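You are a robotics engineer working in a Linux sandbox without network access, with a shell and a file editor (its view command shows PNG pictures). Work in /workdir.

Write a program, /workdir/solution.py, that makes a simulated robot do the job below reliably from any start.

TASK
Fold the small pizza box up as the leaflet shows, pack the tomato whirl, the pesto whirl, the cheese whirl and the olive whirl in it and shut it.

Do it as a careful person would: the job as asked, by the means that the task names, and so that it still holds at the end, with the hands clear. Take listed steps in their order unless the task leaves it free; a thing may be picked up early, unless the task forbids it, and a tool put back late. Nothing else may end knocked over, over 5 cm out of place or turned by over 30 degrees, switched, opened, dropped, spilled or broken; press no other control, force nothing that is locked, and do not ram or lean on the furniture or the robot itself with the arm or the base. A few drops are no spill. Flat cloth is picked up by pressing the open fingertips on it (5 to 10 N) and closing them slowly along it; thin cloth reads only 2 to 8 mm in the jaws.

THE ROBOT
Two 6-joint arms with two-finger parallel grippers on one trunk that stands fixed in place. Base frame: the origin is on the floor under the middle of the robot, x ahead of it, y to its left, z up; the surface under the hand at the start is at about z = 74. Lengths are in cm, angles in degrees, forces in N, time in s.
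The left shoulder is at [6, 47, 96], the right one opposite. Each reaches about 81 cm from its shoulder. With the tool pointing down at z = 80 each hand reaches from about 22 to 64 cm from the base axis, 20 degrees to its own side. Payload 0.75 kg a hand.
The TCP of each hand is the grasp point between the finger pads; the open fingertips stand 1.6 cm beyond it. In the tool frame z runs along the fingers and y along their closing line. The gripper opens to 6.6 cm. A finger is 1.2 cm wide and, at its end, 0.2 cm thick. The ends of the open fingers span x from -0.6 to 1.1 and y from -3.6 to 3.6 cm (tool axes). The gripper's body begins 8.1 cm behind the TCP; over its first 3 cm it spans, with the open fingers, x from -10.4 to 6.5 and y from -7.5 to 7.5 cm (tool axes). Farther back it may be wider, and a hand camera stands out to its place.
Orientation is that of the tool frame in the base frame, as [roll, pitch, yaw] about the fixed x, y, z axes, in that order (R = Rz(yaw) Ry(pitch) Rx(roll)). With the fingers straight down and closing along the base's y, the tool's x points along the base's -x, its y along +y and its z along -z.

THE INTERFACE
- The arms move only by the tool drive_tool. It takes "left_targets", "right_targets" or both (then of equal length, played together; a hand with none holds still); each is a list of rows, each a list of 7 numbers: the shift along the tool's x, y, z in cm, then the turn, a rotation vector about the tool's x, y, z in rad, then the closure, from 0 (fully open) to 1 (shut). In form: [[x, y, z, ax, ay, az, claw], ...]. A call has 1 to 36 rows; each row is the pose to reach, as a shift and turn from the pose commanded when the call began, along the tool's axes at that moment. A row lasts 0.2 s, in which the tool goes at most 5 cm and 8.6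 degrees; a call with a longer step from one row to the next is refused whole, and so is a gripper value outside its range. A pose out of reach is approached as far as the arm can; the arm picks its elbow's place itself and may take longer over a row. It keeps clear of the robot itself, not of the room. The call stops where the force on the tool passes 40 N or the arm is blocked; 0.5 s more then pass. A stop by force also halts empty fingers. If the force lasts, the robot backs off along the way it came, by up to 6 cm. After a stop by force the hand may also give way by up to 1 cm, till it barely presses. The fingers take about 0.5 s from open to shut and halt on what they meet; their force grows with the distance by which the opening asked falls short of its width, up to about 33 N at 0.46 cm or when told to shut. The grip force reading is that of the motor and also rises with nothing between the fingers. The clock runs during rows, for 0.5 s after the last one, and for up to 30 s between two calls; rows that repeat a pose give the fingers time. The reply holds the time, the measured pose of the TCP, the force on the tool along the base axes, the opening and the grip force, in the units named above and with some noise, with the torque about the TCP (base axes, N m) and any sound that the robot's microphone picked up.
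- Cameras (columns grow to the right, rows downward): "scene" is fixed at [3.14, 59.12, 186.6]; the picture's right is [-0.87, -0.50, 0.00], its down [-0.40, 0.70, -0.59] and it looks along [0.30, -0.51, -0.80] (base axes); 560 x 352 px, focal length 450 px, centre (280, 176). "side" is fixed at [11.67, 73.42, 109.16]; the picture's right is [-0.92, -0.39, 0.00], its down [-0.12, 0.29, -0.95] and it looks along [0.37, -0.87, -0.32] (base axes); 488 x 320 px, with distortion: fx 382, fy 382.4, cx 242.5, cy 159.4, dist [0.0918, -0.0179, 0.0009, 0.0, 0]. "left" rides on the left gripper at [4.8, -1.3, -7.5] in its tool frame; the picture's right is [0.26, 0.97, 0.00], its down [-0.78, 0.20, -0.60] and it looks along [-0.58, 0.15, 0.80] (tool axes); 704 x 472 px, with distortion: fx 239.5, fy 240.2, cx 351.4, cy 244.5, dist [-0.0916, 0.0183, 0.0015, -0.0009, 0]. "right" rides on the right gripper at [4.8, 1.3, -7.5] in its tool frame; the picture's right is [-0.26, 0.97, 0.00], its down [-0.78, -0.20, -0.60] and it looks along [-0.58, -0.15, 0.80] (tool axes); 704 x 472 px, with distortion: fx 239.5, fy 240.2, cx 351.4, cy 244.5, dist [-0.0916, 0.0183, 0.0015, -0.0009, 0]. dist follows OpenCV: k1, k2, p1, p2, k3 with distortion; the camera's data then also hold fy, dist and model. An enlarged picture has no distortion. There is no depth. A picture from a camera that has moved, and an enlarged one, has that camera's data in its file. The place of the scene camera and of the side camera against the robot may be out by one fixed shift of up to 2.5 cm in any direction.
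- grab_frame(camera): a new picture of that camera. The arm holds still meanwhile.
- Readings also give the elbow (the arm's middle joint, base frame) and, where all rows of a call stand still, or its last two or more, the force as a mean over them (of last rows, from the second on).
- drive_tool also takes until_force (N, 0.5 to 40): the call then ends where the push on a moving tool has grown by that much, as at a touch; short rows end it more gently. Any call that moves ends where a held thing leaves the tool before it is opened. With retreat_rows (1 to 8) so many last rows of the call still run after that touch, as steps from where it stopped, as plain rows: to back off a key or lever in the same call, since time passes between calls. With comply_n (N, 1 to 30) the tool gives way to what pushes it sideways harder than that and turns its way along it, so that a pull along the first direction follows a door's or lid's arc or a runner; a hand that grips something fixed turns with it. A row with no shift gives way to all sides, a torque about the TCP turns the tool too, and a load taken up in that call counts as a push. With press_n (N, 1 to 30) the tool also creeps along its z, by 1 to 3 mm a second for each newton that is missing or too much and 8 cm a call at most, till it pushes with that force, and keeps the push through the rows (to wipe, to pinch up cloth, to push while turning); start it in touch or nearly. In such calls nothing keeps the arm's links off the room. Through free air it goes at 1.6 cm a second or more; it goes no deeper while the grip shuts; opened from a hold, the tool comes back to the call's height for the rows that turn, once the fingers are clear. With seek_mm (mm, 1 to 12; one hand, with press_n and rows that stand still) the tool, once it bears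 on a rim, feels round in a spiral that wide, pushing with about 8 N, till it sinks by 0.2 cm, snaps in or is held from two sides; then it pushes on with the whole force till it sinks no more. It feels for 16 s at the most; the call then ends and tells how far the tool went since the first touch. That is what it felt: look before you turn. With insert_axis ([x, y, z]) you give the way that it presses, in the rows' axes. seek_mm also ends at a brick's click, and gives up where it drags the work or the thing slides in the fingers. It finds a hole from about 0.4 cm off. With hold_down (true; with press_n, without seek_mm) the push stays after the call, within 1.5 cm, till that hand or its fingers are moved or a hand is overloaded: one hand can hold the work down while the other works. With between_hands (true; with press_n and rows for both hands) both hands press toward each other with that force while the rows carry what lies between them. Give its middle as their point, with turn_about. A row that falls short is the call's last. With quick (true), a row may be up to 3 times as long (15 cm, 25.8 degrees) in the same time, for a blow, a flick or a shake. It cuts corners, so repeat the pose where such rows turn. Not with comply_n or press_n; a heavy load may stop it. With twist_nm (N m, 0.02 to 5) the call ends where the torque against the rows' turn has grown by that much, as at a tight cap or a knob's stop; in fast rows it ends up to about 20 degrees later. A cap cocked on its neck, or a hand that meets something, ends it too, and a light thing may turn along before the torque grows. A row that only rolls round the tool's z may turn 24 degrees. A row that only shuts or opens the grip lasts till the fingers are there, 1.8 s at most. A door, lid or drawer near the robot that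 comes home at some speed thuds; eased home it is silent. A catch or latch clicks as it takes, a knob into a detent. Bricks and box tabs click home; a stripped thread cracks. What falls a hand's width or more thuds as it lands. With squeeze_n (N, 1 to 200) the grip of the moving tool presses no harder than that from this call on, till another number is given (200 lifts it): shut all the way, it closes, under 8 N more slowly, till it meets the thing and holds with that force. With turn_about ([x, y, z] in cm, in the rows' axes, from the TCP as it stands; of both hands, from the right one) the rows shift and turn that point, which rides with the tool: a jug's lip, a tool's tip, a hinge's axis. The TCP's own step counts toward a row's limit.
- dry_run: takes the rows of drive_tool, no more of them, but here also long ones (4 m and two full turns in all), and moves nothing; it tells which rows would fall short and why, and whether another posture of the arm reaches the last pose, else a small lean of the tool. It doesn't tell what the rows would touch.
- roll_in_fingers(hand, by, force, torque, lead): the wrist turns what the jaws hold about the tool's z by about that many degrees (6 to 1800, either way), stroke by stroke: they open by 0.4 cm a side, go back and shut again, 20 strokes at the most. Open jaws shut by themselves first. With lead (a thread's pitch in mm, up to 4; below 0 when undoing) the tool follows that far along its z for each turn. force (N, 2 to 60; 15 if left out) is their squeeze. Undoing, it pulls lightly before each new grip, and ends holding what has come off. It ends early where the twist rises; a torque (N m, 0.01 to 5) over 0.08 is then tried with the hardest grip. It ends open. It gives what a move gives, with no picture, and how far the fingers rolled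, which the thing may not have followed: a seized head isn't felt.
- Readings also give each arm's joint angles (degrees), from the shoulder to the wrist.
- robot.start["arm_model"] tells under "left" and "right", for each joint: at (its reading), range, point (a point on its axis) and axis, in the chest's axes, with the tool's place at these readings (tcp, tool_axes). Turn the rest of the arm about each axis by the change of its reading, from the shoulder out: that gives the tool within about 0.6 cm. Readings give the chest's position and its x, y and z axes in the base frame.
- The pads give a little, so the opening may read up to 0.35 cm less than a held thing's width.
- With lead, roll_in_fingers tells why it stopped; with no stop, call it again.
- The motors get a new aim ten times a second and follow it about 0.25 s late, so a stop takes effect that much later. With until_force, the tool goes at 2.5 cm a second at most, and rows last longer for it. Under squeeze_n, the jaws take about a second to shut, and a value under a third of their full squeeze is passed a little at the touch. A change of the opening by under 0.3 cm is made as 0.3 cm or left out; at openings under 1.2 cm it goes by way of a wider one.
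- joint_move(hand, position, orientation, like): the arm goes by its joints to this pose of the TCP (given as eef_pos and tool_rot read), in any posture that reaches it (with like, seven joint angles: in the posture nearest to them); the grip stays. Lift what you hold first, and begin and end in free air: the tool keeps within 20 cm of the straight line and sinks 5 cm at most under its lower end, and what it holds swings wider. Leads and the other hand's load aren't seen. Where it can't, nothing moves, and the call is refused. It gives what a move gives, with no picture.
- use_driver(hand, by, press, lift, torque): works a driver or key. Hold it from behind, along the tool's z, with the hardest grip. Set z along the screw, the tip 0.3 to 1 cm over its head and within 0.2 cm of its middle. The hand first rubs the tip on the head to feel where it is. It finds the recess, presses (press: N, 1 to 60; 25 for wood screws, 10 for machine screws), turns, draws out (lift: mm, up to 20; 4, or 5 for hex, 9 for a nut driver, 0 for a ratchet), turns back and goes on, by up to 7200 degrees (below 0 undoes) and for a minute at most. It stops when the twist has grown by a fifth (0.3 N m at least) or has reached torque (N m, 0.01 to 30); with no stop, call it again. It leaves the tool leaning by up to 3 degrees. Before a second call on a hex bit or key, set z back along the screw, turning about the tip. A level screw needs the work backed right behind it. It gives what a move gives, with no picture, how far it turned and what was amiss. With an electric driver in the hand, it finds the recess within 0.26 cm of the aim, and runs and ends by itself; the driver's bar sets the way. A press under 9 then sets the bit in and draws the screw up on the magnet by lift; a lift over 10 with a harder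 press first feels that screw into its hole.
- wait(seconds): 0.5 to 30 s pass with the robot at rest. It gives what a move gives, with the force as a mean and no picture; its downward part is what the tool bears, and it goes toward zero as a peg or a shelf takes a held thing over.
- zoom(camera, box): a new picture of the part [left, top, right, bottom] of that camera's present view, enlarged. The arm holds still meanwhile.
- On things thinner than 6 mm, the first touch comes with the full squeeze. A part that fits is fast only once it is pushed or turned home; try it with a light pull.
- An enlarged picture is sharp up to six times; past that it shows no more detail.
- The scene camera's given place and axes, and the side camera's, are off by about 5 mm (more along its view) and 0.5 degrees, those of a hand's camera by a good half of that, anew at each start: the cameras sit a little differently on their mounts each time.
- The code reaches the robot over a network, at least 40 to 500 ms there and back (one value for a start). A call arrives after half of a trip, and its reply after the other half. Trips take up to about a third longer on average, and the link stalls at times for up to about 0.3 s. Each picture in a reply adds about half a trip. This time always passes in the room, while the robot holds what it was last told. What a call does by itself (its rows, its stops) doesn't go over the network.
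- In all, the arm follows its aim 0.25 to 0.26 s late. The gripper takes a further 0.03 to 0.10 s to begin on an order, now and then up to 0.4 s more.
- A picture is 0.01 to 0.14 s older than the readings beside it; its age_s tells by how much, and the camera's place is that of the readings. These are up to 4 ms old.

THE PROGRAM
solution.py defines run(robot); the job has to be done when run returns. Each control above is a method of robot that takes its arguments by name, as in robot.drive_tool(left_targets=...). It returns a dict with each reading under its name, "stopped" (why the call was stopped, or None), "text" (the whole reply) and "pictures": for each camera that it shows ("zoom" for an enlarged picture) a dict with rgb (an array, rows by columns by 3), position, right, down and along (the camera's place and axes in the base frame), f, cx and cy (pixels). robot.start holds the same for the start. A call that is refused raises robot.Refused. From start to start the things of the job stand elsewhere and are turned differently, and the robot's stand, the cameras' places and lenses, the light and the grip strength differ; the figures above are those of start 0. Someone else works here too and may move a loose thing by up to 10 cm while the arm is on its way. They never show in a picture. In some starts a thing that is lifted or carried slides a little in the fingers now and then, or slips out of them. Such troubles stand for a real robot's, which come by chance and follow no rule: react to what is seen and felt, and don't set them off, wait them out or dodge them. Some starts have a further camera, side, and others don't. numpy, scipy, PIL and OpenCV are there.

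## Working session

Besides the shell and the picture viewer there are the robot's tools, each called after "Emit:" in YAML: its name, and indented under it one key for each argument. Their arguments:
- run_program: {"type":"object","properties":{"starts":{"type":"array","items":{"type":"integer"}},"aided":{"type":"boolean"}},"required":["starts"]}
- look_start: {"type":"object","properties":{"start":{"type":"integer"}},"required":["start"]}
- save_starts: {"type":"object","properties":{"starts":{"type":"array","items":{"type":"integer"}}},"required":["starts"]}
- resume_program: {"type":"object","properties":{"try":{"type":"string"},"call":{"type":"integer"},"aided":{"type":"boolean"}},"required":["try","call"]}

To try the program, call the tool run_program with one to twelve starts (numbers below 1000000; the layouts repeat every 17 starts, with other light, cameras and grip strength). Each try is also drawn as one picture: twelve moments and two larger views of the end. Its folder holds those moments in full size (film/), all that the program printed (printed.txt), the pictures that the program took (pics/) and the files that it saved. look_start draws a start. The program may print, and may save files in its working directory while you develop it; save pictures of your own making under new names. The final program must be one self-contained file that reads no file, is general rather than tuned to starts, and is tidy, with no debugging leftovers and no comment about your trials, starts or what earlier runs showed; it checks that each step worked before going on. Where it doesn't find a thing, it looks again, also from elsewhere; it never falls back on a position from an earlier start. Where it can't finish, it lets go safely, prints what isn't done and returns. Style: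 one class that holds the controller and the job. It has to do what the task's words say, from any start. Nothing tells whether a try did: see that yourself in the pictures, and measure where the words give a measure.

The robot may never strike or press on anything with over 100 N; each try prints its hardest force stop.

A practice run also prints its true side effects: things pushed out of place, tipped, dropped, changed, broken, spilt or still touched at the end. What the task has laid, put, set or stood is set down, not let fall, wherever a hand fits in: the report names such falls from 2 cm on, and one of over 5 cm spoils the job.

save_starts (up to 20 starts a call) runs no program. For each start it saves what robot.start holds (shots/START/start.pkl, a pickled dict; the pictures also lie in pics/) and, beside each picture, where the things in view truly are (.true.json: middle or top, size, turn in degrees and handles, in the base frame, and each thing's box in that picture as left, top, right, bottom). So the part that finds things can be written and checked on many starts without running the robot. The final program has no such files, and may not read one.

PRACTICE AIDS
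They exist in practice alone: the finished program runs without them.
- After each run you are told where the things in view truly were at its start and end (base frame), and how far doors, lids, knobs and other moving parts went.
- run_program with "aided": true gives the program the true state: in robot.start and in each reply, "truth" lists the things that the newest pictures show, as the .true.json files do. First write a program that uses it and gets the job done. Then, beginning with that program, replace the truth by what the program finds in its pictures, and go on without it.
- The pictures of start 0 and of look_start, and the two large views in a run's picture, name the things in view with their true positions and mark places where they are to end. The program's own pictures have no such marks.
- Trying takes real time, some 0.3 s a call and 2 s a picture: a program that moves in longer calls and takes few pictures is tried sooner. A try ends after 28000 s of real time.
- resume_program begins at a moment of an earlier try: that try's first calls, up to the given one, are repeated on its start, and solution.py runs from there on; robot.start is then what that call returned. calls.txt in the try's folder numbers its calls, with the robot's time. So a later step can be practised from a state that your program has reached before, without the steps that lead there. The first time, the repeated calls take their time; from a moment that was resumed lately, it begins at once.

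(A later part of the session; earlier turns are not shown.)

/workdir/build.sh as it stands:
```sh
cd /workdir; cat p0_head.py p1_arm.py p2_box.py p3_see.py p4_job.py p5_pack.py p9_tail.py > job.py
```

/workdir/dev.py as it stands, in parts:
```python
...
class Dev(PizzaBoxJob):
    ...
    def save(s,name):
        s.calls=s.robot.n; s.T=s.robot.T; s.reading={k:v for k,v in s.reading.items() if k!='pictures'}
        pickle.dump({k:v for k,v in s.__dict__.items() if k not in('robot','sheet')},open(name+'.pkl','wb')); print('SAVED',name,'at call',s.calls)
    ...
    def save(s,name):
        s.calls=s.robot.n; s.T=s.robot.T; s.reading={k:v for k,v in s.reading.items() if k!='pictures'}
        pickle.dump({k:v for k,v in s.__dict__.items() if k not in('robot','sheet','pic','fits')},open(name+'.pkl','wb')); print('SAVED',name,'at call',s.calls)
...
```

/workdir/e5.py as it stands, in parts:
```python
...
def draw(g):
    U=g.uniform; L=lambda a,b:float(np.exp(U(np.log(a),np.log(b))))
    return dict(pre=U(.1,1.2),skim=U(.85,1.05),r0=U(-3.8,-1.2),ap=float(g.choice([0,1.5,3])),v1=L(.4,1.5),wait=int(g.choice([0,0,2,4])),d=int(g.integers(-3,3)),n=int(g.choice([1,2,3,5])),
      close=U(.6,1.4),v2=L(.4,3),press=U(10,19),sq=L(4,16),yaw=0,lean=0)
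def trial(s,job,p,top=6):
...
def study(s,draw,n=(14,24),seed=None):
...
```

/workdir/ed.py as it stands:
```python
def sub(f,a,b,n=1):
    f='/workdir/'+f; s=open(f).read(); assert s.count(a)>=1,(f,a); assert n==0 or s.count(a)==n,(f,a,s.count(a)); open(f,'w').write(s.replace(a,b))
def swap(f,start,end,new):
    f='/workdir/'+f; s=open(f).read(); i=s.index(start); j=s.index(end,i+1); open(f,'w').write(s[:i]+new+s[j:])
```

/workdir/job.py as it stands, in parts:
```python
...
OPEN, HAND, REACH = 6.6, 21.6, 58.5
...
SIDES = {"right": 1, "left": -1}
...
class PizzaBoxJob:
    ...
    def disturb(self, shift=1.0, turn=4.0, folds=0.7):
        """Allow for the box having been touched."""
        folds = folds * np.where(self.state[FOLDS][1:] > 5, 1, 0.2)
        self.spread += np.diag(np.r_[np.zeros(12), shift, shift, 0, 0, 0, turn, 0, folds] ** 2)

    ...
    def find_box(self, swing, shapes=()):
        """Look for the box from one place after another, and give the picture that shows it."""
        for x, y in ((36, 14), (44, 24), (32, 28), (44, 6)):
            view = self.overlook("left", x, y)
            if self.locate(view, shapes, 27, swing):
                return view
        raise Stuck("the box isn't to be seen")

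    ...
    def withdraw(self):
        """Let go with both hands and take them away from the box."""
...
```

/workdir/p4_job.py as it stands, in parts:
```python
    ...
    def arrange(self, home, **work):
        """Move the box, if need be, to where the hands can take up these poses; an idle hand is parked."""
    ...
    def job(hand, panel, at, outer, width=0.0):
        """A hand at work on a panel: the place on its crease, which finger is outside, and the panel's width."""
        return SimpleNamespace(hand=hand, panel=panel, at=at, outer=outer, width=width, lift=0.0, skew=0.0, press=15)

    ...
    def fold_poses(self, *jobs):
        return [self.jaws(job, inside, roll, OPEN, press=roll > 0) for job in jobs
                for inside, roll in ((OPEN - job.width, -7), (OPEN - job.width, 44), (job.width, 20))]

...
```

Emit:
run_program:
  starts: [33,42,28,49,34,48,37,39]
  aided: true

```text
start 33: the program ran to its end; ended at 2244 s after 1273 calls; force stops 8, the hardest at 44 N; side effects: none; picture: runs/093_start33/film.png
truly, at the start (base frame, cm): small pizza box middle [35.6, 9.7, 74.1], turned 173.0 degrees; tomato whirl middle [31.8, -39.0, 75.5], turned -69.0 degrees; small pizza box inside top [35.6, 9.5, 74.3], turned 173.0 degrees; pesto whirl middle [34.8, -47.0, 75.5], turned 1.0 degrees; cheese whirl middle [39.8, -35.9, 75.5], turned 71.0 degrees; olive whirl middle [42.9, -44.0, 75.5], turned 141.0 degrees; small pizza box back wall middle [34.2, -1.5, 74.1], turned to -0.0 degrees (shut 90.0, open 0.0); small pizza box right back ear middle [23.6, -0.1, 74.1], turned to 0.0 degrees (shut 90.0, open 0.0); small pizza box lid middle [32.8, -12.1, 74.1], turned to 0.0 degrees (shut 90.0, open 0.0); small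 pizza box right lid wing middle [23.2, -11.2, 74.1], turned to 0.0 degrees (shut 90.0, open 0.0); small baking tray middle [37.3, -41.5, 74.5], turned -69.0 degrees; small pizza box right side middle [24.9, 11.0, 74.1], turned to -0.0 degrees (shut 90.0, open 0.0); small pizza box lid flap middle [31.6, -22.2, 74.1], turned to 0.0 degrees (shut 90.0, open 0.0); small pizza box left back ear middle [44.8, -2.8, 74.1], turned to 0.0 degrees (shut 90.0, open 0.0); small pizza box left lid wing middle [42.4, -13.6, 74.1], turned to 0.0 degrees (shut 90.0, open 0.0); small pizza box left side middle [46.2, 8.3, 74.1], turned to -0.0 degrees (shut 90.0, open 0.0)
truly, at the end (base frame, cm): small pizza box middle [37.1, 12.9, 74.2], turned 178.0 degrees; tomato whirl middle [31.8, -39.0, 75.5], turned -69.0 degrees; small pizza box inside top [37.0, 12.7, 74.3], turned 178.0 degrees; pesto whirl middle [34.8, -47.0, 75.5], turned 1.0 degrees; cheese whirl middle [39.8, -35.9, 75.5], turned 71.0 degrees; olive whirl middle [42.9, -44.0, 75.5], turned 141.0 degrees; small pizza box left lid wing middle [46.1, -9.6, 74.2], turned to 0.0 degrees (shut 90.0, open 0.0); small pizza box lid middle [36.4, -9.0, 74.1], turned to 0.1 degrees (shut 90.0, open 0.0); small pizza box left back ear middle [45.6, 1.5, 76.6], turned to -1.7 degrees (shut 90.0, open 0.0); small pizza box lid flap middle [36.1, -19.3, 74.2], turned to 0.4 degrees (shut 90.0, open 0.0); small pizza box back wall middle [36.7, 1.7, 74.2], turned to -0.1 degrees (shut 90.0, open 0.0); small pizza box right lid wing middle [26.7, -9.1, 74.2], turned to 0.7 degrees (shut 90.0, open 0.0); small pizza box right back ear middle [28.1, 2.0, 76.7], turned to -2.0 degrees (shut 90.0, open 0.0); small pizza box left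 side middle [45.9, 12.6, 76.6], turned to 75.2 degrees (shut 90.0, open 0.0); small pizza box inner wall middle [37.5, 29.9, 74.2], turned to -0.1 degrees (shut 90.0, open 0.0); small pizza box right front ear middle [28.7, 24.4, 76.7], turned to -2.0 degrees (shut 90.0, open 0.0)
truly, parts that move: small pizza box back wall turns from 90 (shut) to 0 (open) degrees: -0 at the start, -0.3 to 0.1 on the way, -0.1 at the end; small pizza box right back ear turns from 90 (shut) to 0 (open) degrees: 0 at the start, -16.2 to 0.2 on the way, -2 at the end; small pizza box lid turns from 90 (shut) to 0 (open) degrees: 0 at the start, 0 to 0.1 on the way, 0.1 at the end; small pizza box right lid wing turns from 90 (shut) to 0 (open) degrees: 0 at the start, 0 to 12.8 on the way, 0.7 at the end; small pizza box right side turns from 90 (shut) to 0 (open) degrees: -0 at the start, -0 to 142.1 on the way, 81.6 at the end; small pizza box lid flap turns from 90 (shut) to 0 (open) degrees: 0 at the start, 0 to 0.4 on the way, 0.4 at the end; small pizza box left back ear turns from 90 (shut) to 0 (open) degrees: 0 at the start, -5.5 to 0.4 on the way, -1.7 at the end; small pizza box left lid wing turns from 90 (shut) to 0 (open) degrees: 0 at the start, 0 to 13.6 on the way, 0 at the end

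start 42: the program ran to its end; ended at 2448 s after 1126 calls; force stops 3, the hardest at 47 N; side effects: none; picture: runs/093_start42/film.png
truly, at the start (base frame, cm): small pizza box middle [43.1, 11.3, 74.1], turned 174.0 degrees; tomato whirl middle [32.3, -39.1, 75.5], turned -85.0 degrees; small pizza box inside top [43.1, 11.1, 74.3], turned 174.0 degrees; pesto whirl middle [33.0, -47.6, 75.5], turned -15.0 degrees; cheese whirl middle [40.8, -38.3, 75.5], turned 55.0 degrees; olive whirl middle [41.5, -46.9, 75.5], turned 125.0 degrees; small pizza box right back ear middle [31.2, 1.4, 74.1], turned to 0.0 degrees (shut 90.0, open 0.0); small pizza box back wall middle [41.9, 0.1, 74.1], turned to -0.0 degrees (shut 90.0, open 0.0); small pizza box right lid wing middle [31.0, -9.8, 74.1], turned to 0.0 degrees (shut 90.0, open 0.0); small pizza box lid middle [40.7, -10.5, 74.1], turned to 0.0 degrees (shut 90.0, open 0.0); small pizza box right side middle [32.5, 12.5, 74.1], turned to -0.0 degrees (shut 90.0, open 0.0); small pizza box left back ear middle [52.5, -1.0, 74.1], turned to 0.0 degrees (shut 90.0, open 0.0); small baking tray middle [36.9, -43.0, 74.5], turned -85.0 degrees; small pizza box left lid wing middle [50.3, -11.9, 74.1], turned to 0.0 degrees (shut 90.0, open 0.0); small pizza box lid flap middle [39.6, -20.7, 74.1], turned to 0.0 degrees (shut 90.0, open 0.0); small pizza box left side middle [53.8, 10.1, 74.1], turned to -0.0 degrees (shut 90.0, open 0.0)
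truly, at the end (base frame, cm): small pizza box middle [35.8, 13.6, 74.2], turned 176.0 degrees; tomato whirl middle [32.3, -39.1, 75.5], turned -85.0 degrees; small pizza box inside top [35.7, 13.4, 74.3], turned 176.0 degrees; pesto whirl middle [33.0, -47.6, 75.5], turned -15.0 degrees; cheese whirl middle [40.8, -38.3, 75.5], turned 55.0 degrees; olive whirl middle [41.5, -46.9, 75.5], turned 125.0 degrees; small pizza box left lid wing middle [44.0, -9.2, 74.2], turned to 1.0 degrees (shut 90.0, open 0.0); small pizza box lid middle [34.4, -8.3, 74.1], turned to 0.0 degrees (shut 90.0, open 0.0); small pizza box left back ear middle [43.7, 1.9, 76.6], turned to 0.5 degrees (shut 90.0, open 0.0); small pizza box lid flap middle [33.7, -18.5, 74.2], turned to 0.5 degrees (shut 90.0, open 0.0); small pizza box back wall middle [35.0, 2.4, 74.2], turned to -0.0 degrees (shut 90.0, open 0.0); small pizza box right lid wing middle [24.7, -8.0, 74.2], turned to 0.8 degrees (shut 90.0, open 0.0); small pizza box right back ear middle [26.3, 3.0, 76.6], turned to 0.2 degrees (shut 90.0, open 0.0); small pizza box left side middle [44.5, 13.0, 76.7], turned to 77.0 degrees (shut 90.0, open 0.0); small pizza box inner wall middle [36.8, 30.5, 74.2], turned to -0.0 degrees (shut 90.0, open 0.0); small pizza box right front ear middle [27.7, 25.4, 76.6], turned to 0.2 degrees (shut 90.0, open 0.0)
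truly, parts that move: small pizza box right back ear turns from 90 (shut) to 0 (open) degrees: 0 at the start, -9.6 to 0.3 on the way, 0.2 at the end; small pizza box back wall turns from 90 (shut) to 0 (open) degrees: -0 at the start, -0.8 to 0.3 on the way, -0 at the end; small pizza box right lid wing turns from 90 (shut) to 0 (open) degrees: 0 at the start, -0.3 to 13.4 on the way, 0.8 at the end; small pizza box lid turns from 90 (shut) to 0 (open) degrees: 0 at the start, -0.1 to 0.3 on the way, 0 at the end; small pizza box right side turns from 90 (shut) to 0 (open) degrees: -0 at the start, -0 to 139.1 on the way, 76.3 at the end; small pizza box left back ear turns from 90 (shut) to 0 (open) degrees: 0 at the start, -10.9 to 0.9 on the way, 0.5 at the end; small pizza box left lid wing turns from 90 (shut) to 0 (open) degrees: 0 at the start, 0 to 13.9 on the way, 1 at the end; small pizza box lid flap turns from 90 (shut) to 0 (open) degrees: 0 at the start, 0 to 0.5 on the way, 0.5 at the end

start 28: the program ran to its end; ended at 1766 s after 987 calls; force stops 16, the hardest at 44 N; side effects: none; picture: runs/093_start28/film.png
truly, at the start (base frame, cm): small pizza box middle [49.6, 9.8, 74.1], turned 175.0 degrees; tomato whirl middle [29.5, -34.1, 75.5], turned -92.0 degrees; small pizza box inside top [49.5, 9.6, 74.3], turned 175.0 degrees; pesto whirl middle [29.2, -42.7, 75.5], turned -22.0 degrees; cheese whirl middle [38.1, -34.4, 75.5], turned 48.0 degrees; olive whirl middle [37.8, -43.0, 75.5], turned 118.0 degrees; small pizza box right back ear middle [38.0, -0.5, 74.1], turned to 0.0 degrees (shut 90.0, open 0.0); small pizza box right lid wing middle [38.0, -11.6, 74.1], turned to 0.0 degrees (shut 90.0,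 open 0.0); small pizza box right side middle [38.9, 10.7, 74.1], turned to -0.0 degrees (shut 90.0, open 0.0); small pizza box back wall middle [48.6, -1.4, 74.1], turned to -0.0 degrees (shut 90.0, open 0.0); small pizza box lid middle [47.7, -12.1, 74.1], turned to 0.0 degrees (shut 90.0, open 0.0); small baking tray middle [33.7, -38.5, 74.5], turned -92.0 degrees; small pizza box right front ear middle [39.8, 21.9, 74.1], turned to -0.0 degrees (shut 90.0, open 0.0); small pizza box lid flap middle [46.9, -22.3, 74.1], turned to 0.0 degrees (shut 90.0, open 0.0); small pizza box left back ear middle [59.3, -2.3, 74.1], turned to 0.0 degrees (shut 90.0, open 0.0); small pizza box left lid wing middle [57.3, -13.2, 74.1], turned to 0.0 degrees (shut 90.0, open 0.0)
truly, at the end (base frame, cm): small pizza box middle [36.7, 12.5, 74.2], turned -177.0 degrees; tomato whirl middle [29.5, -34.1, 75.5], turned -92.0 degrees; small pizza box inside top [36.7, 12.3, 74.3], turned -177.0 degrees; pesto whirl middle [29.2, -42.7, 75.5], turned -22.0 degrees; cheese whirl middle [38.1, -34.4, 75.5], turned 48.0 degrees; olive whirl middle [37.8, -43.0, 75.5], turned 118.0 degrees; small pizza box left lid wing middle [47.4, -9.3, 74.2], turned to 0.1 degrees (shut 90.0, open 0.0); small pizza box lid middle [37.7, -9.5, 74.1], turned to 0.0 degrees (shut 90.0, open 0.0); small pizza box left back ear middle [46.1, 1.7, 76.6], turned to 0.3 degrees (shut 90.0, open 0.0); small pizza box lid flap middle [38.2, -19.7, 74.2], turned to 0.6 degrees (shut 90.0, open 0.0); small pizza box back wall middle [37.2, 1.2, 74.2], turned to -0.0 degrees (shut 90.0, open 0.0); small pizza box right lid wing middle [28.1, -10.2, 74.3], turned to 4.8 degrees (shut 90.0, open 0.0); small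 pizza box right back ear middle [28.5, 0.9, 76.6], turned to 0.4 degrees (shut 90.0, open 0.0); small pizza box left side middle [45.6, 12.9, 76.6], turned to 73.5 degrees (shut 90.0, open 0.0); small pizza box inner wall middle [35.9, 29.4, 74.2], turned to -0.0 degrees (shut 90.0, open 0.0); small pizza box right front ear middle [27.4, 23.3, 76.6], turned to 0.4 degrees (shut 90.0, open 0.0)
truly, parts that move: small pizza box right back ear turns from 90 (shut) to 0 (open) degrees: 0 at the start, -9 to 0.6 on the way, 0.4 at the end; small pizza box right lid wing turns from 90 (shut) to 0 (open) degrees: 0 at the start, 0 to 20.4 on the way, 4.8 at the end; small pizza box right side turns from 90 (shut) to 0 (open) degrees: -0 at the start, -0 to 139.3 on the way, 75.8 at the end; small pizza box back wall turns from 90 (shut) to 0 (open) degrees: -0 at the start, -0.3 to 0.3 on the way, -0 at the end; small pizza box lid turns from 90 (shut) to 0 (open) degrees: 0 at the start, 0 to 0.1 on the way, 0 at the end; small pizza box right front ear turns from 90 (shut) to 0 (open) degrees: -0 at the start, -9 to 0.6 on the way, 0.4 at the end; small pizza box lid flap turns from 90 (shut) to 0 (open) degrees: 0 at the start, 0 to 0.6 on the way, 0.6 at the end; small pizza box left back ear turns from 90 (shut) to 0 (open) degrees: 0 at the start, -9.7 to 0.4 on the way, 0.3 at the end

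start 49: the program ran to its end; ended at 1711 s after 985 calls; force stops 0; side effects: none; picture: runs/093_start49/film.png
truly, at the start (base frame, cm): small pizza box middle [31.0, 19.3, 74.1], turned -108.0 degrees; tomato whirl middle [56.8, -17.4, 75.5], turned -50.0 degrees; small pizza box inside top [31.1, 19.2, 74.3], turned -108.0 degrees; pesto whirl middle [62.4, -23.9, 75.5], turned 20.0 degrees; cheese whirl middle [63.4, -11.8, 75.5], turned 90.0 degrees; olive whirl middle [68.9, -18.4, 75.5], turned 160.0 degrees; small pizza box right back ear middle [38.3, 5.7, 74.1], turned to 0.0 degrees (shut 90.0, open 0.0); small pizza box right side middle [27.7, 9.1, 74.1], turned to -0.0 degrees (shut 90.0, open 0.0); small pizza box back wall middle [41.7, 15.8, 74.1], turned to -0.0 degrees (shut 90.0, open 0.0); small pizza box right lid wing middle [49.2, 3.2, 74.1], turned to 0.0 degrees (shut 90.0, open 0.0); small pizza box lid middle [51.9, 12.6, 74.1], turned to 0.0 degrees (shut 90.0, open 0.0); small pizza box right front ear middle [17.0, 12.6, 74.1], turned to -0.0 degrees (shut 90.0, open 0.0); small pizza box front wall middle [20.3, 22.7, 74.1], turned to -0.0 degrees (shut 90.0, open 0.0); small pizza box left back ear middle [44.9, 26.0, 74.1], turned to 0.0 degrees (shut 90.0, open 0.0); small pizza box left side middle [34.3, 29.5, 74.1], turned to -0.0 degrees (shut 90.0, open 0.0); small pizza box wall top middle [17.5, 23.6, 74.1], turned to -0.0 degrees (shut 90.0, open 0.0)
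truly, at the end (base frame, cm): small pizza box middle [46.6, 18.5, 74.2], turned 158.0 degrees; tomato whirl middle [57.2, -18.2, 75.5], turned -51.0 degrees; small pizza box inside top [46.5, 18.4, 74.3], turned 158.0 degrees; pesto whirl middle [62.6, -24.8, 75.5], turned 19.0 degrees; cheese whirl middle [63.8, -12.7, 75.5], turned 90.0 degrees; olive whirl middle [69.2, -19.3, 75.5], turned 160.0 degrees; small pizza box left lid wing middle [47.1, -5.7, 74.2], turned to 0.1 degrees (shut 90.0, open 0.0); small pizza box lid middle [38.2, -1.7, 74.1], turned to 0.2 degrees (shut 90.0, open 0.0); small pizza box left back ear middle [50.4, 4.9, 76.6], turned to -1.5 degrees (shut 90.0, open 0.0); small pizza box lid flap middle [34.4, -11.2, 74.2], turned to 0.4 degrees (shut 90.0, open 0.0); small pizza box back wall middle [42.3, 8.2, 74.2], turned to -0.2 degrees (shut 90.0, open 0.0); small pizza box right lid wing middle [29.2, 1.6, 74.4], turned to 7.1 degrees (shut 90.0, open 0.0); small pizza box right back ear middle [34.3, 11.5, 76.7], turned to 0.4 degrees (shut 90.0, open 0.0); small baking tray middle [63.2, -18.8, 74.5], turned -50.0 degrees; small pizza box right front ear middle [42.8, 32.2, 76.7], turned to 0.2 degrees (shut 90.0, open 0.0); small pizza box left side middle [54.6, 15.3, 76.7], turned to 77.7 degrees (shut 90.0, open 0.0)
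truly, parts that move: small pizza box right back ear turns from 90 (shut) to 0 (open) degrees: 0 at the start, -12.8 to 0.5 on the way, 0.4 at the end; small pizza box right side turns from 90 (shut) to 0 (open) degrees: -0 at the start, -0 to 140.9 on the way, 78.8 at the end; small pizza box back wall turns from 90 (shut) to 0 (open) degrees: -0 at the start, -0.4 to 0.1 on the way, -0.2 at the end; small pizza box right lid wing turns from 90 (shut) to 0 (open) degrees: 0 at the start, -0.4 to 21.9 on the way, 7.1 at the end; small pizza box lid turns from 90 (shut) to 0 (open) degrees: 0 at the start, -0.6 to 0.3 on the way, 0.2 at the end; small pizza box right front ear turns from 90 (shut) to 0 (open) degrees: -0 at the start, -12.8 to 0.3 on the way, 0.2 at the end; small pizza box front wall turns from 90 (shut) to 0 (open) degrees: -0 at the start, -0 to 0.5 on the way, 0 at the end; small pizza box left back ear turns from 90 (shut) to 0 (open) degrees: 0 at the start, -14.7 to 0 on the way, -1.5 at the end

start 34: the program ran to its end; ended at 1951 s after 1038 calls; force stops 1, the hardest at 42 N; side effects: none; picture: runs/093_start34/film.png
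truly, at the start (base frame, cm): small pizza box middle [33.2, 11.5, 74.1], turned -151.0 degrees; tomato whirl middle [46.4, -33.0, 75.5], turned -70.0 degrees; small pizza box inside top [33.3, 11.3, 74.3], turned -151.0 degrees; pesto whirl middle [49.4, -41.1, 75.5], turned 0.0 degrees; cheese whirl middle [54.5, -30.1, 75.5], turned 70.0 degrees; olive whirl middle [57.4, -38.1, 75.5], turned 140.0 degrees; small pizza box back wall middle [38.7, 1.7, 74.1], turned to -0.0 degrees (shut 90.0, open 0.0); small pizza box right back ear middle [29.3, -3.5, 74.1], turned to 0.0 degrees (shut 90.0, open 0.0); small pizza box right side middle [23.8, 6.3, 74.1], turned to -0.0 degrees (shut 90.0, open 0.0); small pizza box lid middle [43.9, -7.6, 74.1], turned to 0.0 degrees (shut 90.0, open 0.0); small pizza box left back ear middle [48.0, 7.0, 74.1], turned to 0.0 degrees (shut 90.0, open 0.0); small pizza box right lid wing middle [35.6, -12.7, 74.1], turned to 0.0 degrees (shut 90.0, open 0.0); small baking tray middle [51.9, -35.6, 74.5], turned -70.0 degrees; small pizza box left side middle [42.5, 16.7, 74.1], turned to -0.0 degrees (shut 90.0, open 0.0); small pizza box left lid wing middle [52.5, -3.2, 74.1], turned to 0.0 degrees (shut 90.0, open 0.0); small pizza box front wall middle [27.7, 21.3, 74.1], turned to -0.0 degrees (shut 90.0, open 0.0)
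truly, at the end (base frame, cm): small pizza box middle [36.3, 13.6, 74.2], turned 178.0 degrees; tomato whirl middle [46.4, -33.0, 75.5], turned -70.0 degrees; small pizza box inside top [36.3, 13.5, 74.3], turned 178.0 degrees; pesto whirl middle [49.4, -41.1, 75.5], turned 0.0 degrees; cheese whirl middle [54.5, -30.1, 75.5], turned 70.0 degrees; olive whirl middle [57.4, -38.1, 75.5], turned 140.0 degrees; small pizza box left lid wing middle [45.2, -9.0, 74.2], turned to 0.1 degrees (shut 90.0, open 0.0); small pizza box lid middle [35.5, -8.3, 74.1], turned to 0.0 degrees (shut 90.0, open 0.0); small pizza box left back ear middle [44.8, 2.1, 76.6], turned to -0.6 degrees (shut 90.0, open 0.0); small pizza box lid flap middle [35.2, -18.5, 74.2], turned to 0.6 degrees (shut 90.0, open 0.0); small pizza box back wall middle [35.9, 2.4, 74.1], turned to -0.0 degrees (shut 90.0, open 0.0); small pizza box right lid wing middle [25.8, -8.3, 74.2], turned to 0.4 degrees (shut 90.0, open 0.0); small pizza box right back ear middle [27.2, 2.8, 76.6], turned to 0.5 degrees (shut 90.0, open 0.0); small pizza box left side middle [45.1, 13.3, 76.6], turned to 74.5 degrees (shut 90.0, open 0.0); small pizza box inner wall middle [36.9, 30.6, 74.2], turned to -0.1 degrees (shut 90.0, open 0.0); small pizza box right front ear middle [28.0, 25.2, 76.6], turned to 0.5 degrees (shut 90.0, open 0.0)
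truly, parts that move: small pizza box back wall turns from 90 (shut) to 0 (open) degrees: -0 at the start, -0.3 to 0.3 on the way, -0 at the end; small pizza box right back ear turns from 90 (shut) to 0 (open) degrees: 0 at the start, -7.9 to 0.6 on the way, 0.5 at the end; small pizza box right side turns from 90 (shut) to 0 (open) degrees: -0 at the start, -0 to 139 on the way, 77.8 at the end; small pizza box lid turns from 90 (shut) to 0 (open) degrees: 0 at the start, 0 to 0.2 on the way, 0 at the end; small pizza box left back ear turns from 90 (shut) to 0 (open) degrees: 0 at the start, -2.4 to 0.2 on the way, -0.6 at the end; small pizza box right lid wing turns from 90 (shut) to 0 (open) degrees: 0 at the start, 0 to 13.9 on the way, 0.4 at the end; small pizza box left side turns from 90 (shut) to 0 (open) degrees: -0 at the start, -0 to 135.6 on the way, 74.5 at the end; small pizza box left lid wing turns from 90 (shut) to 0 (open) degrees: 0 at the start, -0.2 to 14.6 on the way, 0.1 at the end

start 48: the program ran to its end; ended at 1935 s after 1135 calls; force stops 5, the hardest at 46 N; side effects: none; picture: runs/093_start48/film.png
truly, at the start (base frame, cm): small pizza box middle [33.1, 11.2, 74.1], turned 161.0 degrees; tomato whirl middle [28.0, -39.0, 75.5], turned -93.0 degrees; small pizza box inside top [33.1, 11.1, 74.3], turned 161.0 degrees; pesto whirl middle [27.6, -47.5, 75.5], turned -23.0 degrees; cheese whirl middle [36.6, -39.4, 75.5], turned 47.0 degrees; olive whirl middle [36.2, -48.0, 75.5], turned 117.0 degrees; small pizza box back wall middle [29.5, 0.6, 74.1], turned to -0.0 degrees (shut 90.0, open 0.0); small pizza box lid middle [26.0, -9.5, 74.1], turned to 0.0 degrees (shut 90.0, open 0.0); small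 pizza box left back ear middle [39.6, -2.8, 74.1], turned to 0.0 degrees (shut 90.0, open 0.0); small pizza box right back ear middle [19.4, 4.2, 74.1], turned to 0.0 degrees (shut 90.0, open 0.0); small pizza box left lid wing middle [35.0, -12.9, 74.1], turned to 0.0 degrees (shut 90.0, open 0.0); small pizza box right lid wing middle [16.7, -6.6, 74.1], turned to 0.0 degrees (shut 90.0, open 0.0); small pizza box lid flap middle [22.7, -19.2, 74.1], turned to 0.0 degrees (shut 90.0, open 0.0); small pizza box left side middle [43.3, 7.8, 74.1], turned to -0.0 degrees (shut 90.0, open 0.0); small pizza box right side middle [23.0, 14.7, 74.1], turned to -0.0 degrees (shut 90.0, open 0.0); small pizza box front wall middle [36.8, 21.9, 74.1], turned to -0.0 degrees (shut 90.0, open 0.0)
truly, at the end (base frame, cm): small pizza box middle [36.5, 12.8, 74.2], turned 178.0 degrees; tomato whirl middle [28.0, -39.0, 75.5], turned -93.0 degrees; small pizza box inside top [36.5, 12.6, 74.3], turned 178.0 degrees; pesto whirl middle [27.6, -47.5, 75.5], turned -23.0 degrees; cheese whirl middle [36.6, -39.4, 75.5], turned 47.0 degrees; olive whirl middle [36.2, -48.0, 75.5], turned 117.0 degrees; small pizza box left lid wing middle [45.4, -9.8, 74.2], turned to 0.1 degrees (shut 90.0, open 0.0); small pizza box lid middle [35.7, -9.1, 74.1], turned to 0.0 degrees (shut 90.0, open 0.0); small pizza box left back ear middle [44.9, 1.3, 76.6], turned to -1.0 degrees (shut 90.0, open 0.0); small pizza box lid flap middle [35.4, -19.3, 74.2], turned to 0.5 degrees (shut 90.0, open 0.0); small pizza box back wall middle [36.1, 1.6, 74.2], turned to -0.0 degrees (shut 90.0, open 0.0); small pizza box right lid wing middle [26.0, -9.1, 74.2], turned to 0.2 degrees (shut 90.0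, open 0.0); small pizza box right back ear middle [27.4, 1.9, 76.6], turned to 0.1 degrees (shut 90.0, open 0.0); small pizza box left side middle [45.2, 12.5, 76.7], turned to 77.3 degrees (shut 90.0, open 0.0); small pizza box inner wall middle [37.1, 29.7, 74.2], turned to -0.0 degrees (shut 90.0, open 0.0); small pizza box right front ear middle [28.2, 24.3, 76.6], turned to 0.1 degrees (shut 90.0, open 0.0)
truly, parts that move: small pizza box back wall turns from 90 (shut) to 0 (open) degrees: -0 at the start, -0.6 to 0.2 on the way, -0 at the end; small pizza box lid turns from 90 (shut) to 0 (open) degrees: 0 at the start, 0 to 0.5 on the way, 0 at the end; small pizza box left back ear turns from 90 (shut) to 0 (open) degrees: 0 at the start, -12.4 to 0.8 on the way, -1 at the end; small pizza box right back ear turns from 90 (shut) to 0 (open) degrees: 0 at the start, -6.2 to 0.1 on the way, 0.1 at the end; small pizza box left lid wing turns from 90 (shut) to 0 (open) degrees: 0 at the start, 0 to 12.6 on the way, 0.1 at the end; small pizza box right lid wing turns from 90 (shut) to 0 (open) degrees: 0 at the start, 0 to 14 on the way, 0.2 at the end; small pizza box lid flap turns from 90 (shut) to 0 (open) degrees: 0 at the start, 0 to 0.5 on the way, 0.5 at the end; small pizza box left side turns from 90 (shut) to 0 (open) degrees: -0 at the start, -0 to 141.1 on the way, 77.3 at the end

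start 37: the program ran to its end; ended at 2321 s after 1335 calls; force stops 5, the hardest at 40 N; side effects: none; picture: runs/093_start37/film.png
truly, at the start (base frame, cm): small pizza box middle [38.6, 13.1, 74.1], turned -157.0 degrees; tomato whirl middle [44.8, -29.1, 75.5], turned -89.0 degrees; small pizza box inside top [38.6, 12.9, 74.3], turned -157.0 degrees; pesto whirl middle [44.9, -37.7, 75.5], turned -19.0 degrees; cheese whirl middle [53.4, -29.0, 75.5], turned 51.0 degrees; olive whirl middle [53.5, -37.6, 75.5], turned 121.0 degrees; small pizza box right side middle [28.7, 8.9, 74.1], turned to 0.0 degrees (shut 90.0, open 0.0); small pizza box right back ear middle [33.0, -1.4, 74.1], turned to 0.0 degrees (shut 90.0, open 0.0); small pizza box back wall middle [42.9, 2.7, 74.1], turned to -0.0 degrees (shut 90.0, open 0.0); small pizza box right lid wing middle [38.2, -11.2, 74.1], turned to 0.0 degrees (shut 90.0, open 0.0); small pizza box right front ear middle [24.3, 19.3, 74.1], turned to -0.0 degrees (shut 90.0, open 0.0); small baking tray middle [49.2, -33.4, 74.5], turned -89.0 degrees; small pizza box lid flap middle [51.0, -16.6, 74.1], turned to 0.0 degrees (shut 90.0, open 0.0); small pizza box front wall middle [34.2, 23.4, 74.1], turned to -0.0 degrees (shut 90.0, open 0.0); small pizza box lid middle [47.0, -7.1, 74.1], turned to 0.0 degrees (shut 90.0, open 0.0); small pizza box wall top middle [33.1, 26.1, 74.1], turned to -0.0 degrees (shut 90.0, open 0.0)
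truly, at the end (base frame, cm): small pizza box middle [36.8, 13.3, 74.2], turned 179.0 degrees; tomato whirl middle [44.8, -29.1, 75.5], turned -89.0 degrees; small pizza box inside top [36.8, 13.2, 74.3], turned 179.0 degrees; pesto whirl middle [44.9, -37.7, 75.5], turned -19.0 degrees; cheese whirl middle [53.4, -29.0, 75.5], turned 51.0 degrees; olive whirl middle [53.5, -37.6, 75.5], turned 121.0 degrees; small pizza box left lid wing middle [46.0, -9.1, 74.2], turned to 0.1 degrees (shut 90.0, open 0.0); small pizza box lid middle [36.3, -8.6, 74.1], turned to 0.1 degrees (shut 90.0, open 0.0); small pizza box left back ear middle [45.3, 2.0, 76.6], turned to -0.5 degrees (shut 90.0, open 0.0); small pizza box lid flap middle [36.1, -18.8, 74.2], turned to 0.4 degrees (shut 90.0, open 0.0); small pizza box back wall middle [36.5, 2.1, 74.2], turned to -0.1 degrees (shut 90.0, open 0.0); small pizza box right lid wing middle [26.6, -8.7, 74.2], turned to 0.3 degrees (shut 90.0, open 0.0); small pizza box right back ear middle [27.8, 2.4, 76.6], turned to -0.2 degrees (shut 90.0, open 0.0); small pizza box left side middle [45.6, 13.1, 76.6], turned to 76.5 degrees (shut 90.0, open 0.0); small baking tray middle [49.2, -33.4, 74.5], turned -89.0 degrees; small pizza box inner wall middle [37.2, 30.3, 74.2], turned to -0.0 degrees (shut 90.0, open 0.0)
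truly, parts that move: small pizza box right side turns from 90 (shut) to 0 (open) degrees: 0 at the start, 0 to 137.6 on the way, 76.5 at the end; small pizza box right back ear turns from 90 (shut) to 0 (open) degrees: 0 at the start, -6.8 to 0.2 on the way, -0.2 at the end; small pizza box back wall turns from 90 (shut) to 0 (open) degrees: -0 at the start, -0.3 to 0.3 on the way, -0.1 at the end; small pizza box right lid wing turns from 90 (shut) to 0 (open) degrees: 0 at the start, 0 to 13.6 on the way, 0.3 at the end; small pizza box right front ear turns from 90 (shut) to 0 (open) degrees: -0 at the start, -6.9 to 0.1 on the way, -0.2 at the end; small pizza box lid flap turns from 90 (shut) to 0 (open) degrees: 0 at the start, 0 to 0.4 on the way, 0.4 at the end; small pizza box front wall turns from 90 (shut) to 0 (open) degrees: -0 at the start, -0 to 0.3 on the way, 0.1 at the end; small pizza box lid turns from 90 (shut) to 0 (open) degrees: 0 at the start, 0 to 0.1 on the way, 0.1 at the end

start 39: the program ran to its end; ended at 1808 s after 1073 calls; force stops 5, the hardest at 52 N; side effects: none; picture: runs/093_start39/film.png
truly, at the start (base frame, cm): small pizza box middle [44.0, 12.7, 74.1], turned 172.0 degrees; tomato whirl middle [37.1, -33.6, 75.5], turned -115.0 degrees; small pizza box inside top [44.0, 12.5, 74.3], turned 172.0 degrees; pesto whirl middle [33.4, -41.4, 75.5], turned -45.0 degrees; cheese whirl middle [44.9, -37.2, 75.5], turned 25.0 degrees; olive whirl middle [41.2, -45.0, 75.5], turned 95.0 degrees; small pizza box right back ear middle [31.9, 3.1, 74.1], turned to 0.0 degrees (shut 90.0, open 0.0); small pizza box right lid wing middle [31.3, -8.0, 74.1], turned to 0.0 degrees (shut 90.0,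 open 0.0); small pizza box back wall middle [42.4, 1.6, 74.1], turned to -0.0 degrees (shut 90.0, open 0.0); small pizza box lid middle [40.9, -9.0, 74.1], turned to 0.0 degrees (shut 90.0, open 0.0); small pizza box right side middle [33.4, 14.2, 74.1], turned to -0.0 degrees (shut 90.0, open 0.0); small pizza box lid flap middle [39.4, -19.2, 74.1], turned to 0.0 degrees (shut 90.0, open 0.0); small baking tray middle [39.2, -39.3, 74.5], turned -115.0 degrees; small pizza box left lid wing middle [50.4, -10.7, 74.1], turned to 0.0 degrees (shut 90.0, open 0.0); small pizza box left back ear middle [53.0, 0.1, 74.1], turned to 0.0 degrees (shut 90.0, open 0.0); small pizza box right front ear middle [35.1, 25.3, 74.1], turned to -0.0 degrees (shut 90.0, open 0.0)
truly, at the end (base frame, cm): small pizza box middle [37.8, 12.7, 74.2], turned 178.0 degrees; tomato whirl middle [37.1, -33.6, 75.5], turned -115.0 degrees; small pizza box inside top [37.8, 12.5, 74.3], turned 178.0 degrees; pesto whirl middle [33.4, -41.4, 75.5], turned -45.0 degrees; cheese whirl middle [44.9, -37.2, 75.5], turned 25.0 degrees; olive whirl middle [41.2, -45.0, 75.5], turned 95.0 degrees; small pizza box left lid wing middle [46.9, -9.8, 74.2], turned to 0.0 degrees (shut 90.0, open 0.0); small pizza box lid middle [37.2, -9.2, 74.1], turned to 0.0 degrees (shut 90.0, open 0.0); small pizza box left back ear middle [46.3, 1.3, 76.6], turned to -0.3 degrees (shut 90.0, open 0.0); small pizza box lid flap middle [36.9, -19.4, 74.2], turned to 0.7 degrees (shut 90.0, open 0.0); small pizza box back wall middle [37.5, 1.5, 74.2], turned to -0.0 degrees (shut 90.0, open 0.0); small pizza box right lid wing middle [27.5, -9.3, 74.2], turned to 0.2 degrees (shut 90.0, open 0.0); small pizza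 box right back ear middle [28.8, 1.8, 76.6], turned to 0.2 degrees (shut 90.0, open 0.0); small pizza box left side middle [46.6, 12.5, 76.6], turned to 75.6 degrees (shut 90.0, open 0.0); small pizza box inner wall middle [38.3, 29.7, 74.2], turned to -0.0 degrees (shut 90.0, open 0.0); small pizza box right front ear middle [29.4, 24.2, 76.6], turned to 0.2 degrees (shut 90.0, open 0.0)
truly, parts that move: small pizza box right back ear turns from 90 (shut) to 0 (open) degrees: 0 at the start, -9.7 to 0.3 on the way, 0.2 at the end; small pizza box right lid wing turns from 90 (shut) to 0 (open) degrees: 0 at the start, 0 to 14.1 on the way, 0.2 at the end; small pizza box back wall turns from 90 (shut) to 0 (open) degrees: -0 at the start, -0.2 to 0.3 on the way, -0 at the end; small pizza box lid turns from 90 (shut) to 0 (open) degrees: 0 at the start, -0.1 to 0.2 on the way, 0 at the end; small pizza box right side turns from 90 (shut) to 0 (open) degrees: -0 at the start, -0 to 138.9 on the way, 77.2 at the end; small pizza box lid flap turns from 90 (shut) to 0 (open) degrees: 0 at the start, 0 to 0.7 on the way, 0.7 at the end; small pizza box left lid wing turns from 90 (shut) to 0 (open) degrees: 0 at the start, -0.2 to 13.6 on the way, 0 at the end; small pizza box left back ear turns from 90 (shut) to 0 (open) degrees: 0 at the start, -9 to 0.6 on the way, -0.3 at the end
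```

```bash
cd /workdir && cat runs/093_start*/study.jsonl | grep err | sed 's/\[.*//' | sort | uniq -c; python3 an.py 093; python3 - <<'E'
import sys; sys.argv=['x','093']
from an import *
for p in('rw','lw'):
  for st in sorted({r['start'] for r in R}):
    S=sorted([r for r in R if r['start']==st and r['p']==p],key=lambda r:r['yaw'])
    print(p,st,' '.join(''.join('+' if r['s'] else '-' if r['ok'] else '!' for r in S if a<=r['yaw']<a+1).ljust(8) for a in range(-4,4)))
E
```

```text
      2 {"err": "the box isn't where it was expected"}
      2 {"err": "the right hand is held back"}
    149 {"err": "the right hand was stopped"}
28 rs  0/ 0  ls  0/ 0  rw 17/21  lw 13/35  yaw [180. 183. 187.]
33 rs  0/ 0  ls  0/ 0  rw  2/ 2  lw 19/36  yaw [176. 179. 184.]
34 rs  0/ 0  ls  0/ 0  rw  8/13  lw 21/35  yaw [175. 179. 182.]
37 rs  0/ 0  ls  0/ 0  rw 12/23  lw 24/36  yaw [177. 181. 186.]
39 rs  0/ 0  ls  0/ 0  rw 12/14  lw 26/36  yaw [175. 179. 182.]
42 rs  0/ 0  ls  0/ 0  rw  4/ 6  lw 13/35  yaw [176. 180. 184.]
48 rs  0/ 0  ls  0/ 0  rw  8/10  lw 26/36  yaw [176. 179. 181.]
49 rs  0/ 0  ls  0/ 0  rw  8/ 9  lw 15/36  yaw [155. 158. 161.]
[117  36   1   1  17 211]
pre    [0.25]0.60 [0.36]0.58 [0.49]0.60 [0.61]0.58 [0.74]0.62
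skim   [0.82]0.70 [0.86]0.59 [0.90]0.58 [0.93]0.49 [0.97]0.61
r0     [-4.80]0.56 [-4.48]0.58 [-4.03]0.60 [-3.71]0.64 [-3.37]0.60
ap     0:0.62 1.5:0.57
v1     [0.60]0.66 [0.78]0.51 [0.97]0.61 [1.10]0.62 [1.25]0.57
n      2:0.61 3:0.56 4:0.58 5:0.64 6:0.57
close  [0.91]0.44 [1.03]0.61 [1.16]0.57 [1.26]0.66 [1.39]0.70
v2     [0.60]0.66 [0.78]0.51 [0.97]0.61 [1.10]0.62 [1.25]0.57
press  [14.02]0.57 [15.37]0.54 [16.88]0.58 [18.19]0.67 [19.48]0.61
sq     [8.09]0.49 [10.16]0.66 [12.05]0.65 [14.66]0.58 [18.70]0.60
yaw    [-3.99]0.60 [-2.21]0.63 [-0.93]0.70 [0.77]0.54 [2.43]0.51
lean   [-5.97]0.43 [-3.29]0.55 [-1.53]0.71 [0.65]0.74 [3.04]0.55
ok     0:0.00 1:0.63
lift   [-0.25]0.40 [0.00]0.52 [0.10]0.68 [0.17]0.61 [0.27]0.69
w0     [6.41]0.52 [6.53]0.58 [6.54]0.64 [6.56]0.60 [6.60]0.58
r00    [-0.20]0.61 [0.10]0.58 [0.20]0.56 [0.30]0.61 [0.60]0.62
m1     [-0.01]0.53 [0.00]0.57 [0.20]0.60 [0.30]0.57 [0.50]0.68
m2     [-0.22]0.43 [0.00]0.50 [0.09]0.82 [0.10]0.64 [0.30]0.64
byaw   [155.40]0.62 [177.41]0.66 [179.01]0.56 [180.00]0.64 [181.70]0.49
rw 28 ++--     ++       ++       +-++              ++++     +        +-++    
rw 33                                     +        +                         
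rw 34 -        --                +        -+       +        ++       ++-+    
rw 37          +--+-    +--+!++-+ !+                -        -+++     +-      
rw 39                   +++++    !+       +        +-+      +        ++      
rw 42 -+       +                 +        -        +                         
rw 48          ++       +-       +        -+       +        +        +       
rw 49                   ++-      ++       +                 +        ++      
lw 28 -+!      !++--    !+++     -+!-+    !++-+!   -!       !--!-!+  +!!     
lw 33 +-++     +++      !+-++-+  -+-      !-       +-++++-  +---+    -+!!-   
lw 34 -+-      ++-++    +++++    -+-      ++++++   -+-      --++--   -+--    
lw 37 -++      ++!+-    -+++     +++++    +++      +-+--+-  ++-      ---+++  
lw 39 ++++++   ++-++    ++--++   +        -++++--  +---     +-       +++++   
lw 42 -!++-++- --!      ---      ++-      ++++-    --+      -----+   -+--    
lw 48 +++      ++-      +++-     +++-+    ++--++-+ +++++    -+++--+  -       
lw 49 --+-     -++-+-+  -++--    ++++     --+-++   -        ---+     -----   
```

```bash
cd /workdir && grep -n -i "stop\|block" runs/093_start33/calls.txt | sed -n 1,14p | cut -c1-260; sed -n 300,306p runs/093_start33/calls.txt | cut -c1-250
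```

```text
300 514.8 s drive_tool
301 515.9 s drive_tool
302 518.6 s drive_tool
303 525.2 s drive_tool
304 527.3 s drive_tool
305 529.3 s drive_tool
306 531.3 s drive_tool
```

```bash
cd /workdir && grep -h "!!" runs/09[13]_start*/log.txt | sed 's/[0-9.]\+/N/g' | sort | uniq -c | sort -rn | head; grep -c . runs/093_start33/log.txt; cat runs/093_start33/printed.txt | head; python3 - <<'E'
import json
for st in (33,42,39,28):
    L=[json.loads(l) for l in open(f'/workdir/runs/093_start{st}/study.jsonl')]
    print(st,' '.join(('E' if 'err' in r else f"{r['panel'][0]}{r['box'][0]:.1f}") for r in L[:40]))
E
```

```text
     90    !! N ['stopped in row N (left hand): the held thing left the tool; the commanded pose is now the measured one']
     25    !! N ['stopped in row N (left hand): the force on the tool passed its limit at N N (the readings are from after the ']
     12    !! N ['heard: click, click']
      5    !! N ['stopped in row N (right hand): the held thing left the tool; the commanded pose is now the measured one']
      5    !! N ['stopped in row N (right hand): the force on the tool passed its limit at N N (the readings are from after the']
      2    !! N ['stopped in row N (right hand): the force on the tool passed its limit at N N (the readings are from after th']
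      2    !! N ['stopped in row N (left hand): the force on the tool passed its limit at N N (the readings are from after the']
255
33 E l38.4 r38.2 l38.7 r38.6 l39.3 E l37.4 E l37.2 E l37.0 E l36.9 E l36.6 E l37.5 E l37.2 E l36.9 E l36.8 E l37.4 E l37.0 E l36.8 E l37.5 E l37.0 E l36.7 E l37.5 E l37.2
42 E l37.8 r37.8 l38.2 r38.1 l39.0 r38.8 E E l37.1 E l36.7 E l37.5 E l37.2 E l36.7 E l37.4 E l36.9 E l37.3 E l36.8 E l36.5 E l37.3 E l36.8 E l37.5 E l37.1 E l36.9 E l37.4
39 E l37.6 r37.5 l37.7 r37.2 l37.8 r37.5 l38.1 r37.7 l38.1 r38.0 l38.7 r38.6 l38.7 r38.5 l38.8 r38.5 l39.0 r38.5 l38.8 r38.5 l37.2 E l36.7 E l36.5 r37.1 l37.3 r37.1 l37.8 r37.4 l37.7 E l37.2 E l36.8 E l37.4 E l36.8
28 r37.4 l37.6 r37.4 l37.9 r37.5 l37.9 r37.7 l37.9 r37.7 l38.2 r38.0 l38.1 r37.8 l38.1 r37.3 l37.8 E l37.5 r37.4 l37.6 r37.4 l37.7 r37.5 l38.2 r38.1 l38.3 r38.2 l38.9 r37.4 l37.5 r37.4 l37.9 r37.7 l38.1 r37.9 l38.5 r38.3 l38.5 r38.2 l38.6
```

```bash
cd /workdir && python3 - <<'E'
from ed import *
sub('p4_job.py',"for inside, roll in ((OPEN - job.width, -7), (OPEN - job.width, 44), (job.width, 20))]","for inside, roll in ((OPEN - job.width - 1, -9), (OPEN - job.width, 44), (job.width, 20))]")
E
sh build.sh; cat >> e5.py <<'E'
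def draw3(g):
    U=g.uniform; p=dict(pre=U(.4,.7),skim=U(.78,.9),close=U(1.2,1.6),press=U(16,20),sq=U(10,14),yaw=U(-3,3),lean=U(-7,7))
    if g.random()<.5: p.update(r0=U(-3,-2.3),ap=0.,v1=1,v2=U(.7,1.3),wait=3,d=0,n=3)
    else: p.update(r0=U(-4.2,-3.4),ap=0.,v1=1,v2=U(.6,1),wait=0,d=0,n=5)
    return p
def one(s,draw,side,n):
    g=np.random.default_rng(1); s.dump=False; out=open('study.jsonl','w',buffering=1); sign=SIDES[side]; job=s.job("right",f"{side} wing",(7.7*sign,24),sign,4.3)
    for i in range(n):
        try: s.arrange((38,14),right=s.fold_poses(job)); print(json.dumps(trial(s,job,draw(g)),default=float),file=out)
        except Stuck as e: print(json.dumps(dict(err=str(e))),file=out); s.withdraw(); s.disturb(2,6,2); s.find_box(48,())
E
cat > solution.py <<'E'
import sys
sys.path.insert(0,'/workdir')
from e5 import *
@guard
def run(robot):
    d=Dev(robot,'091_start33/s6.pkl'); one(d,draw3,'right',50); d.save('x')
E
python3 -c "import e5,pickle; print(e5.draw3(e5.np.random.default_rng(0)),pickle.load(open('runs/091_start33/s6.pkl','rb'))['calls'])"
```

```text
{'pre': 0.5910885061964363, 'skim': 0.8123744056516644, 'close': 1.2163894095744778, 'press': 16.066110542114117, 'sq': 13.253080956801089, 'yaw': 2.47653346366633, 'lean': 1.4929008607405176, 'r0': -3.765100006827662, 'ap': 0.0, 'v1': 1, 'v2': 0.9740289695151073, 'wait': 0, 'd': 0, 'n': 5} 505
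```

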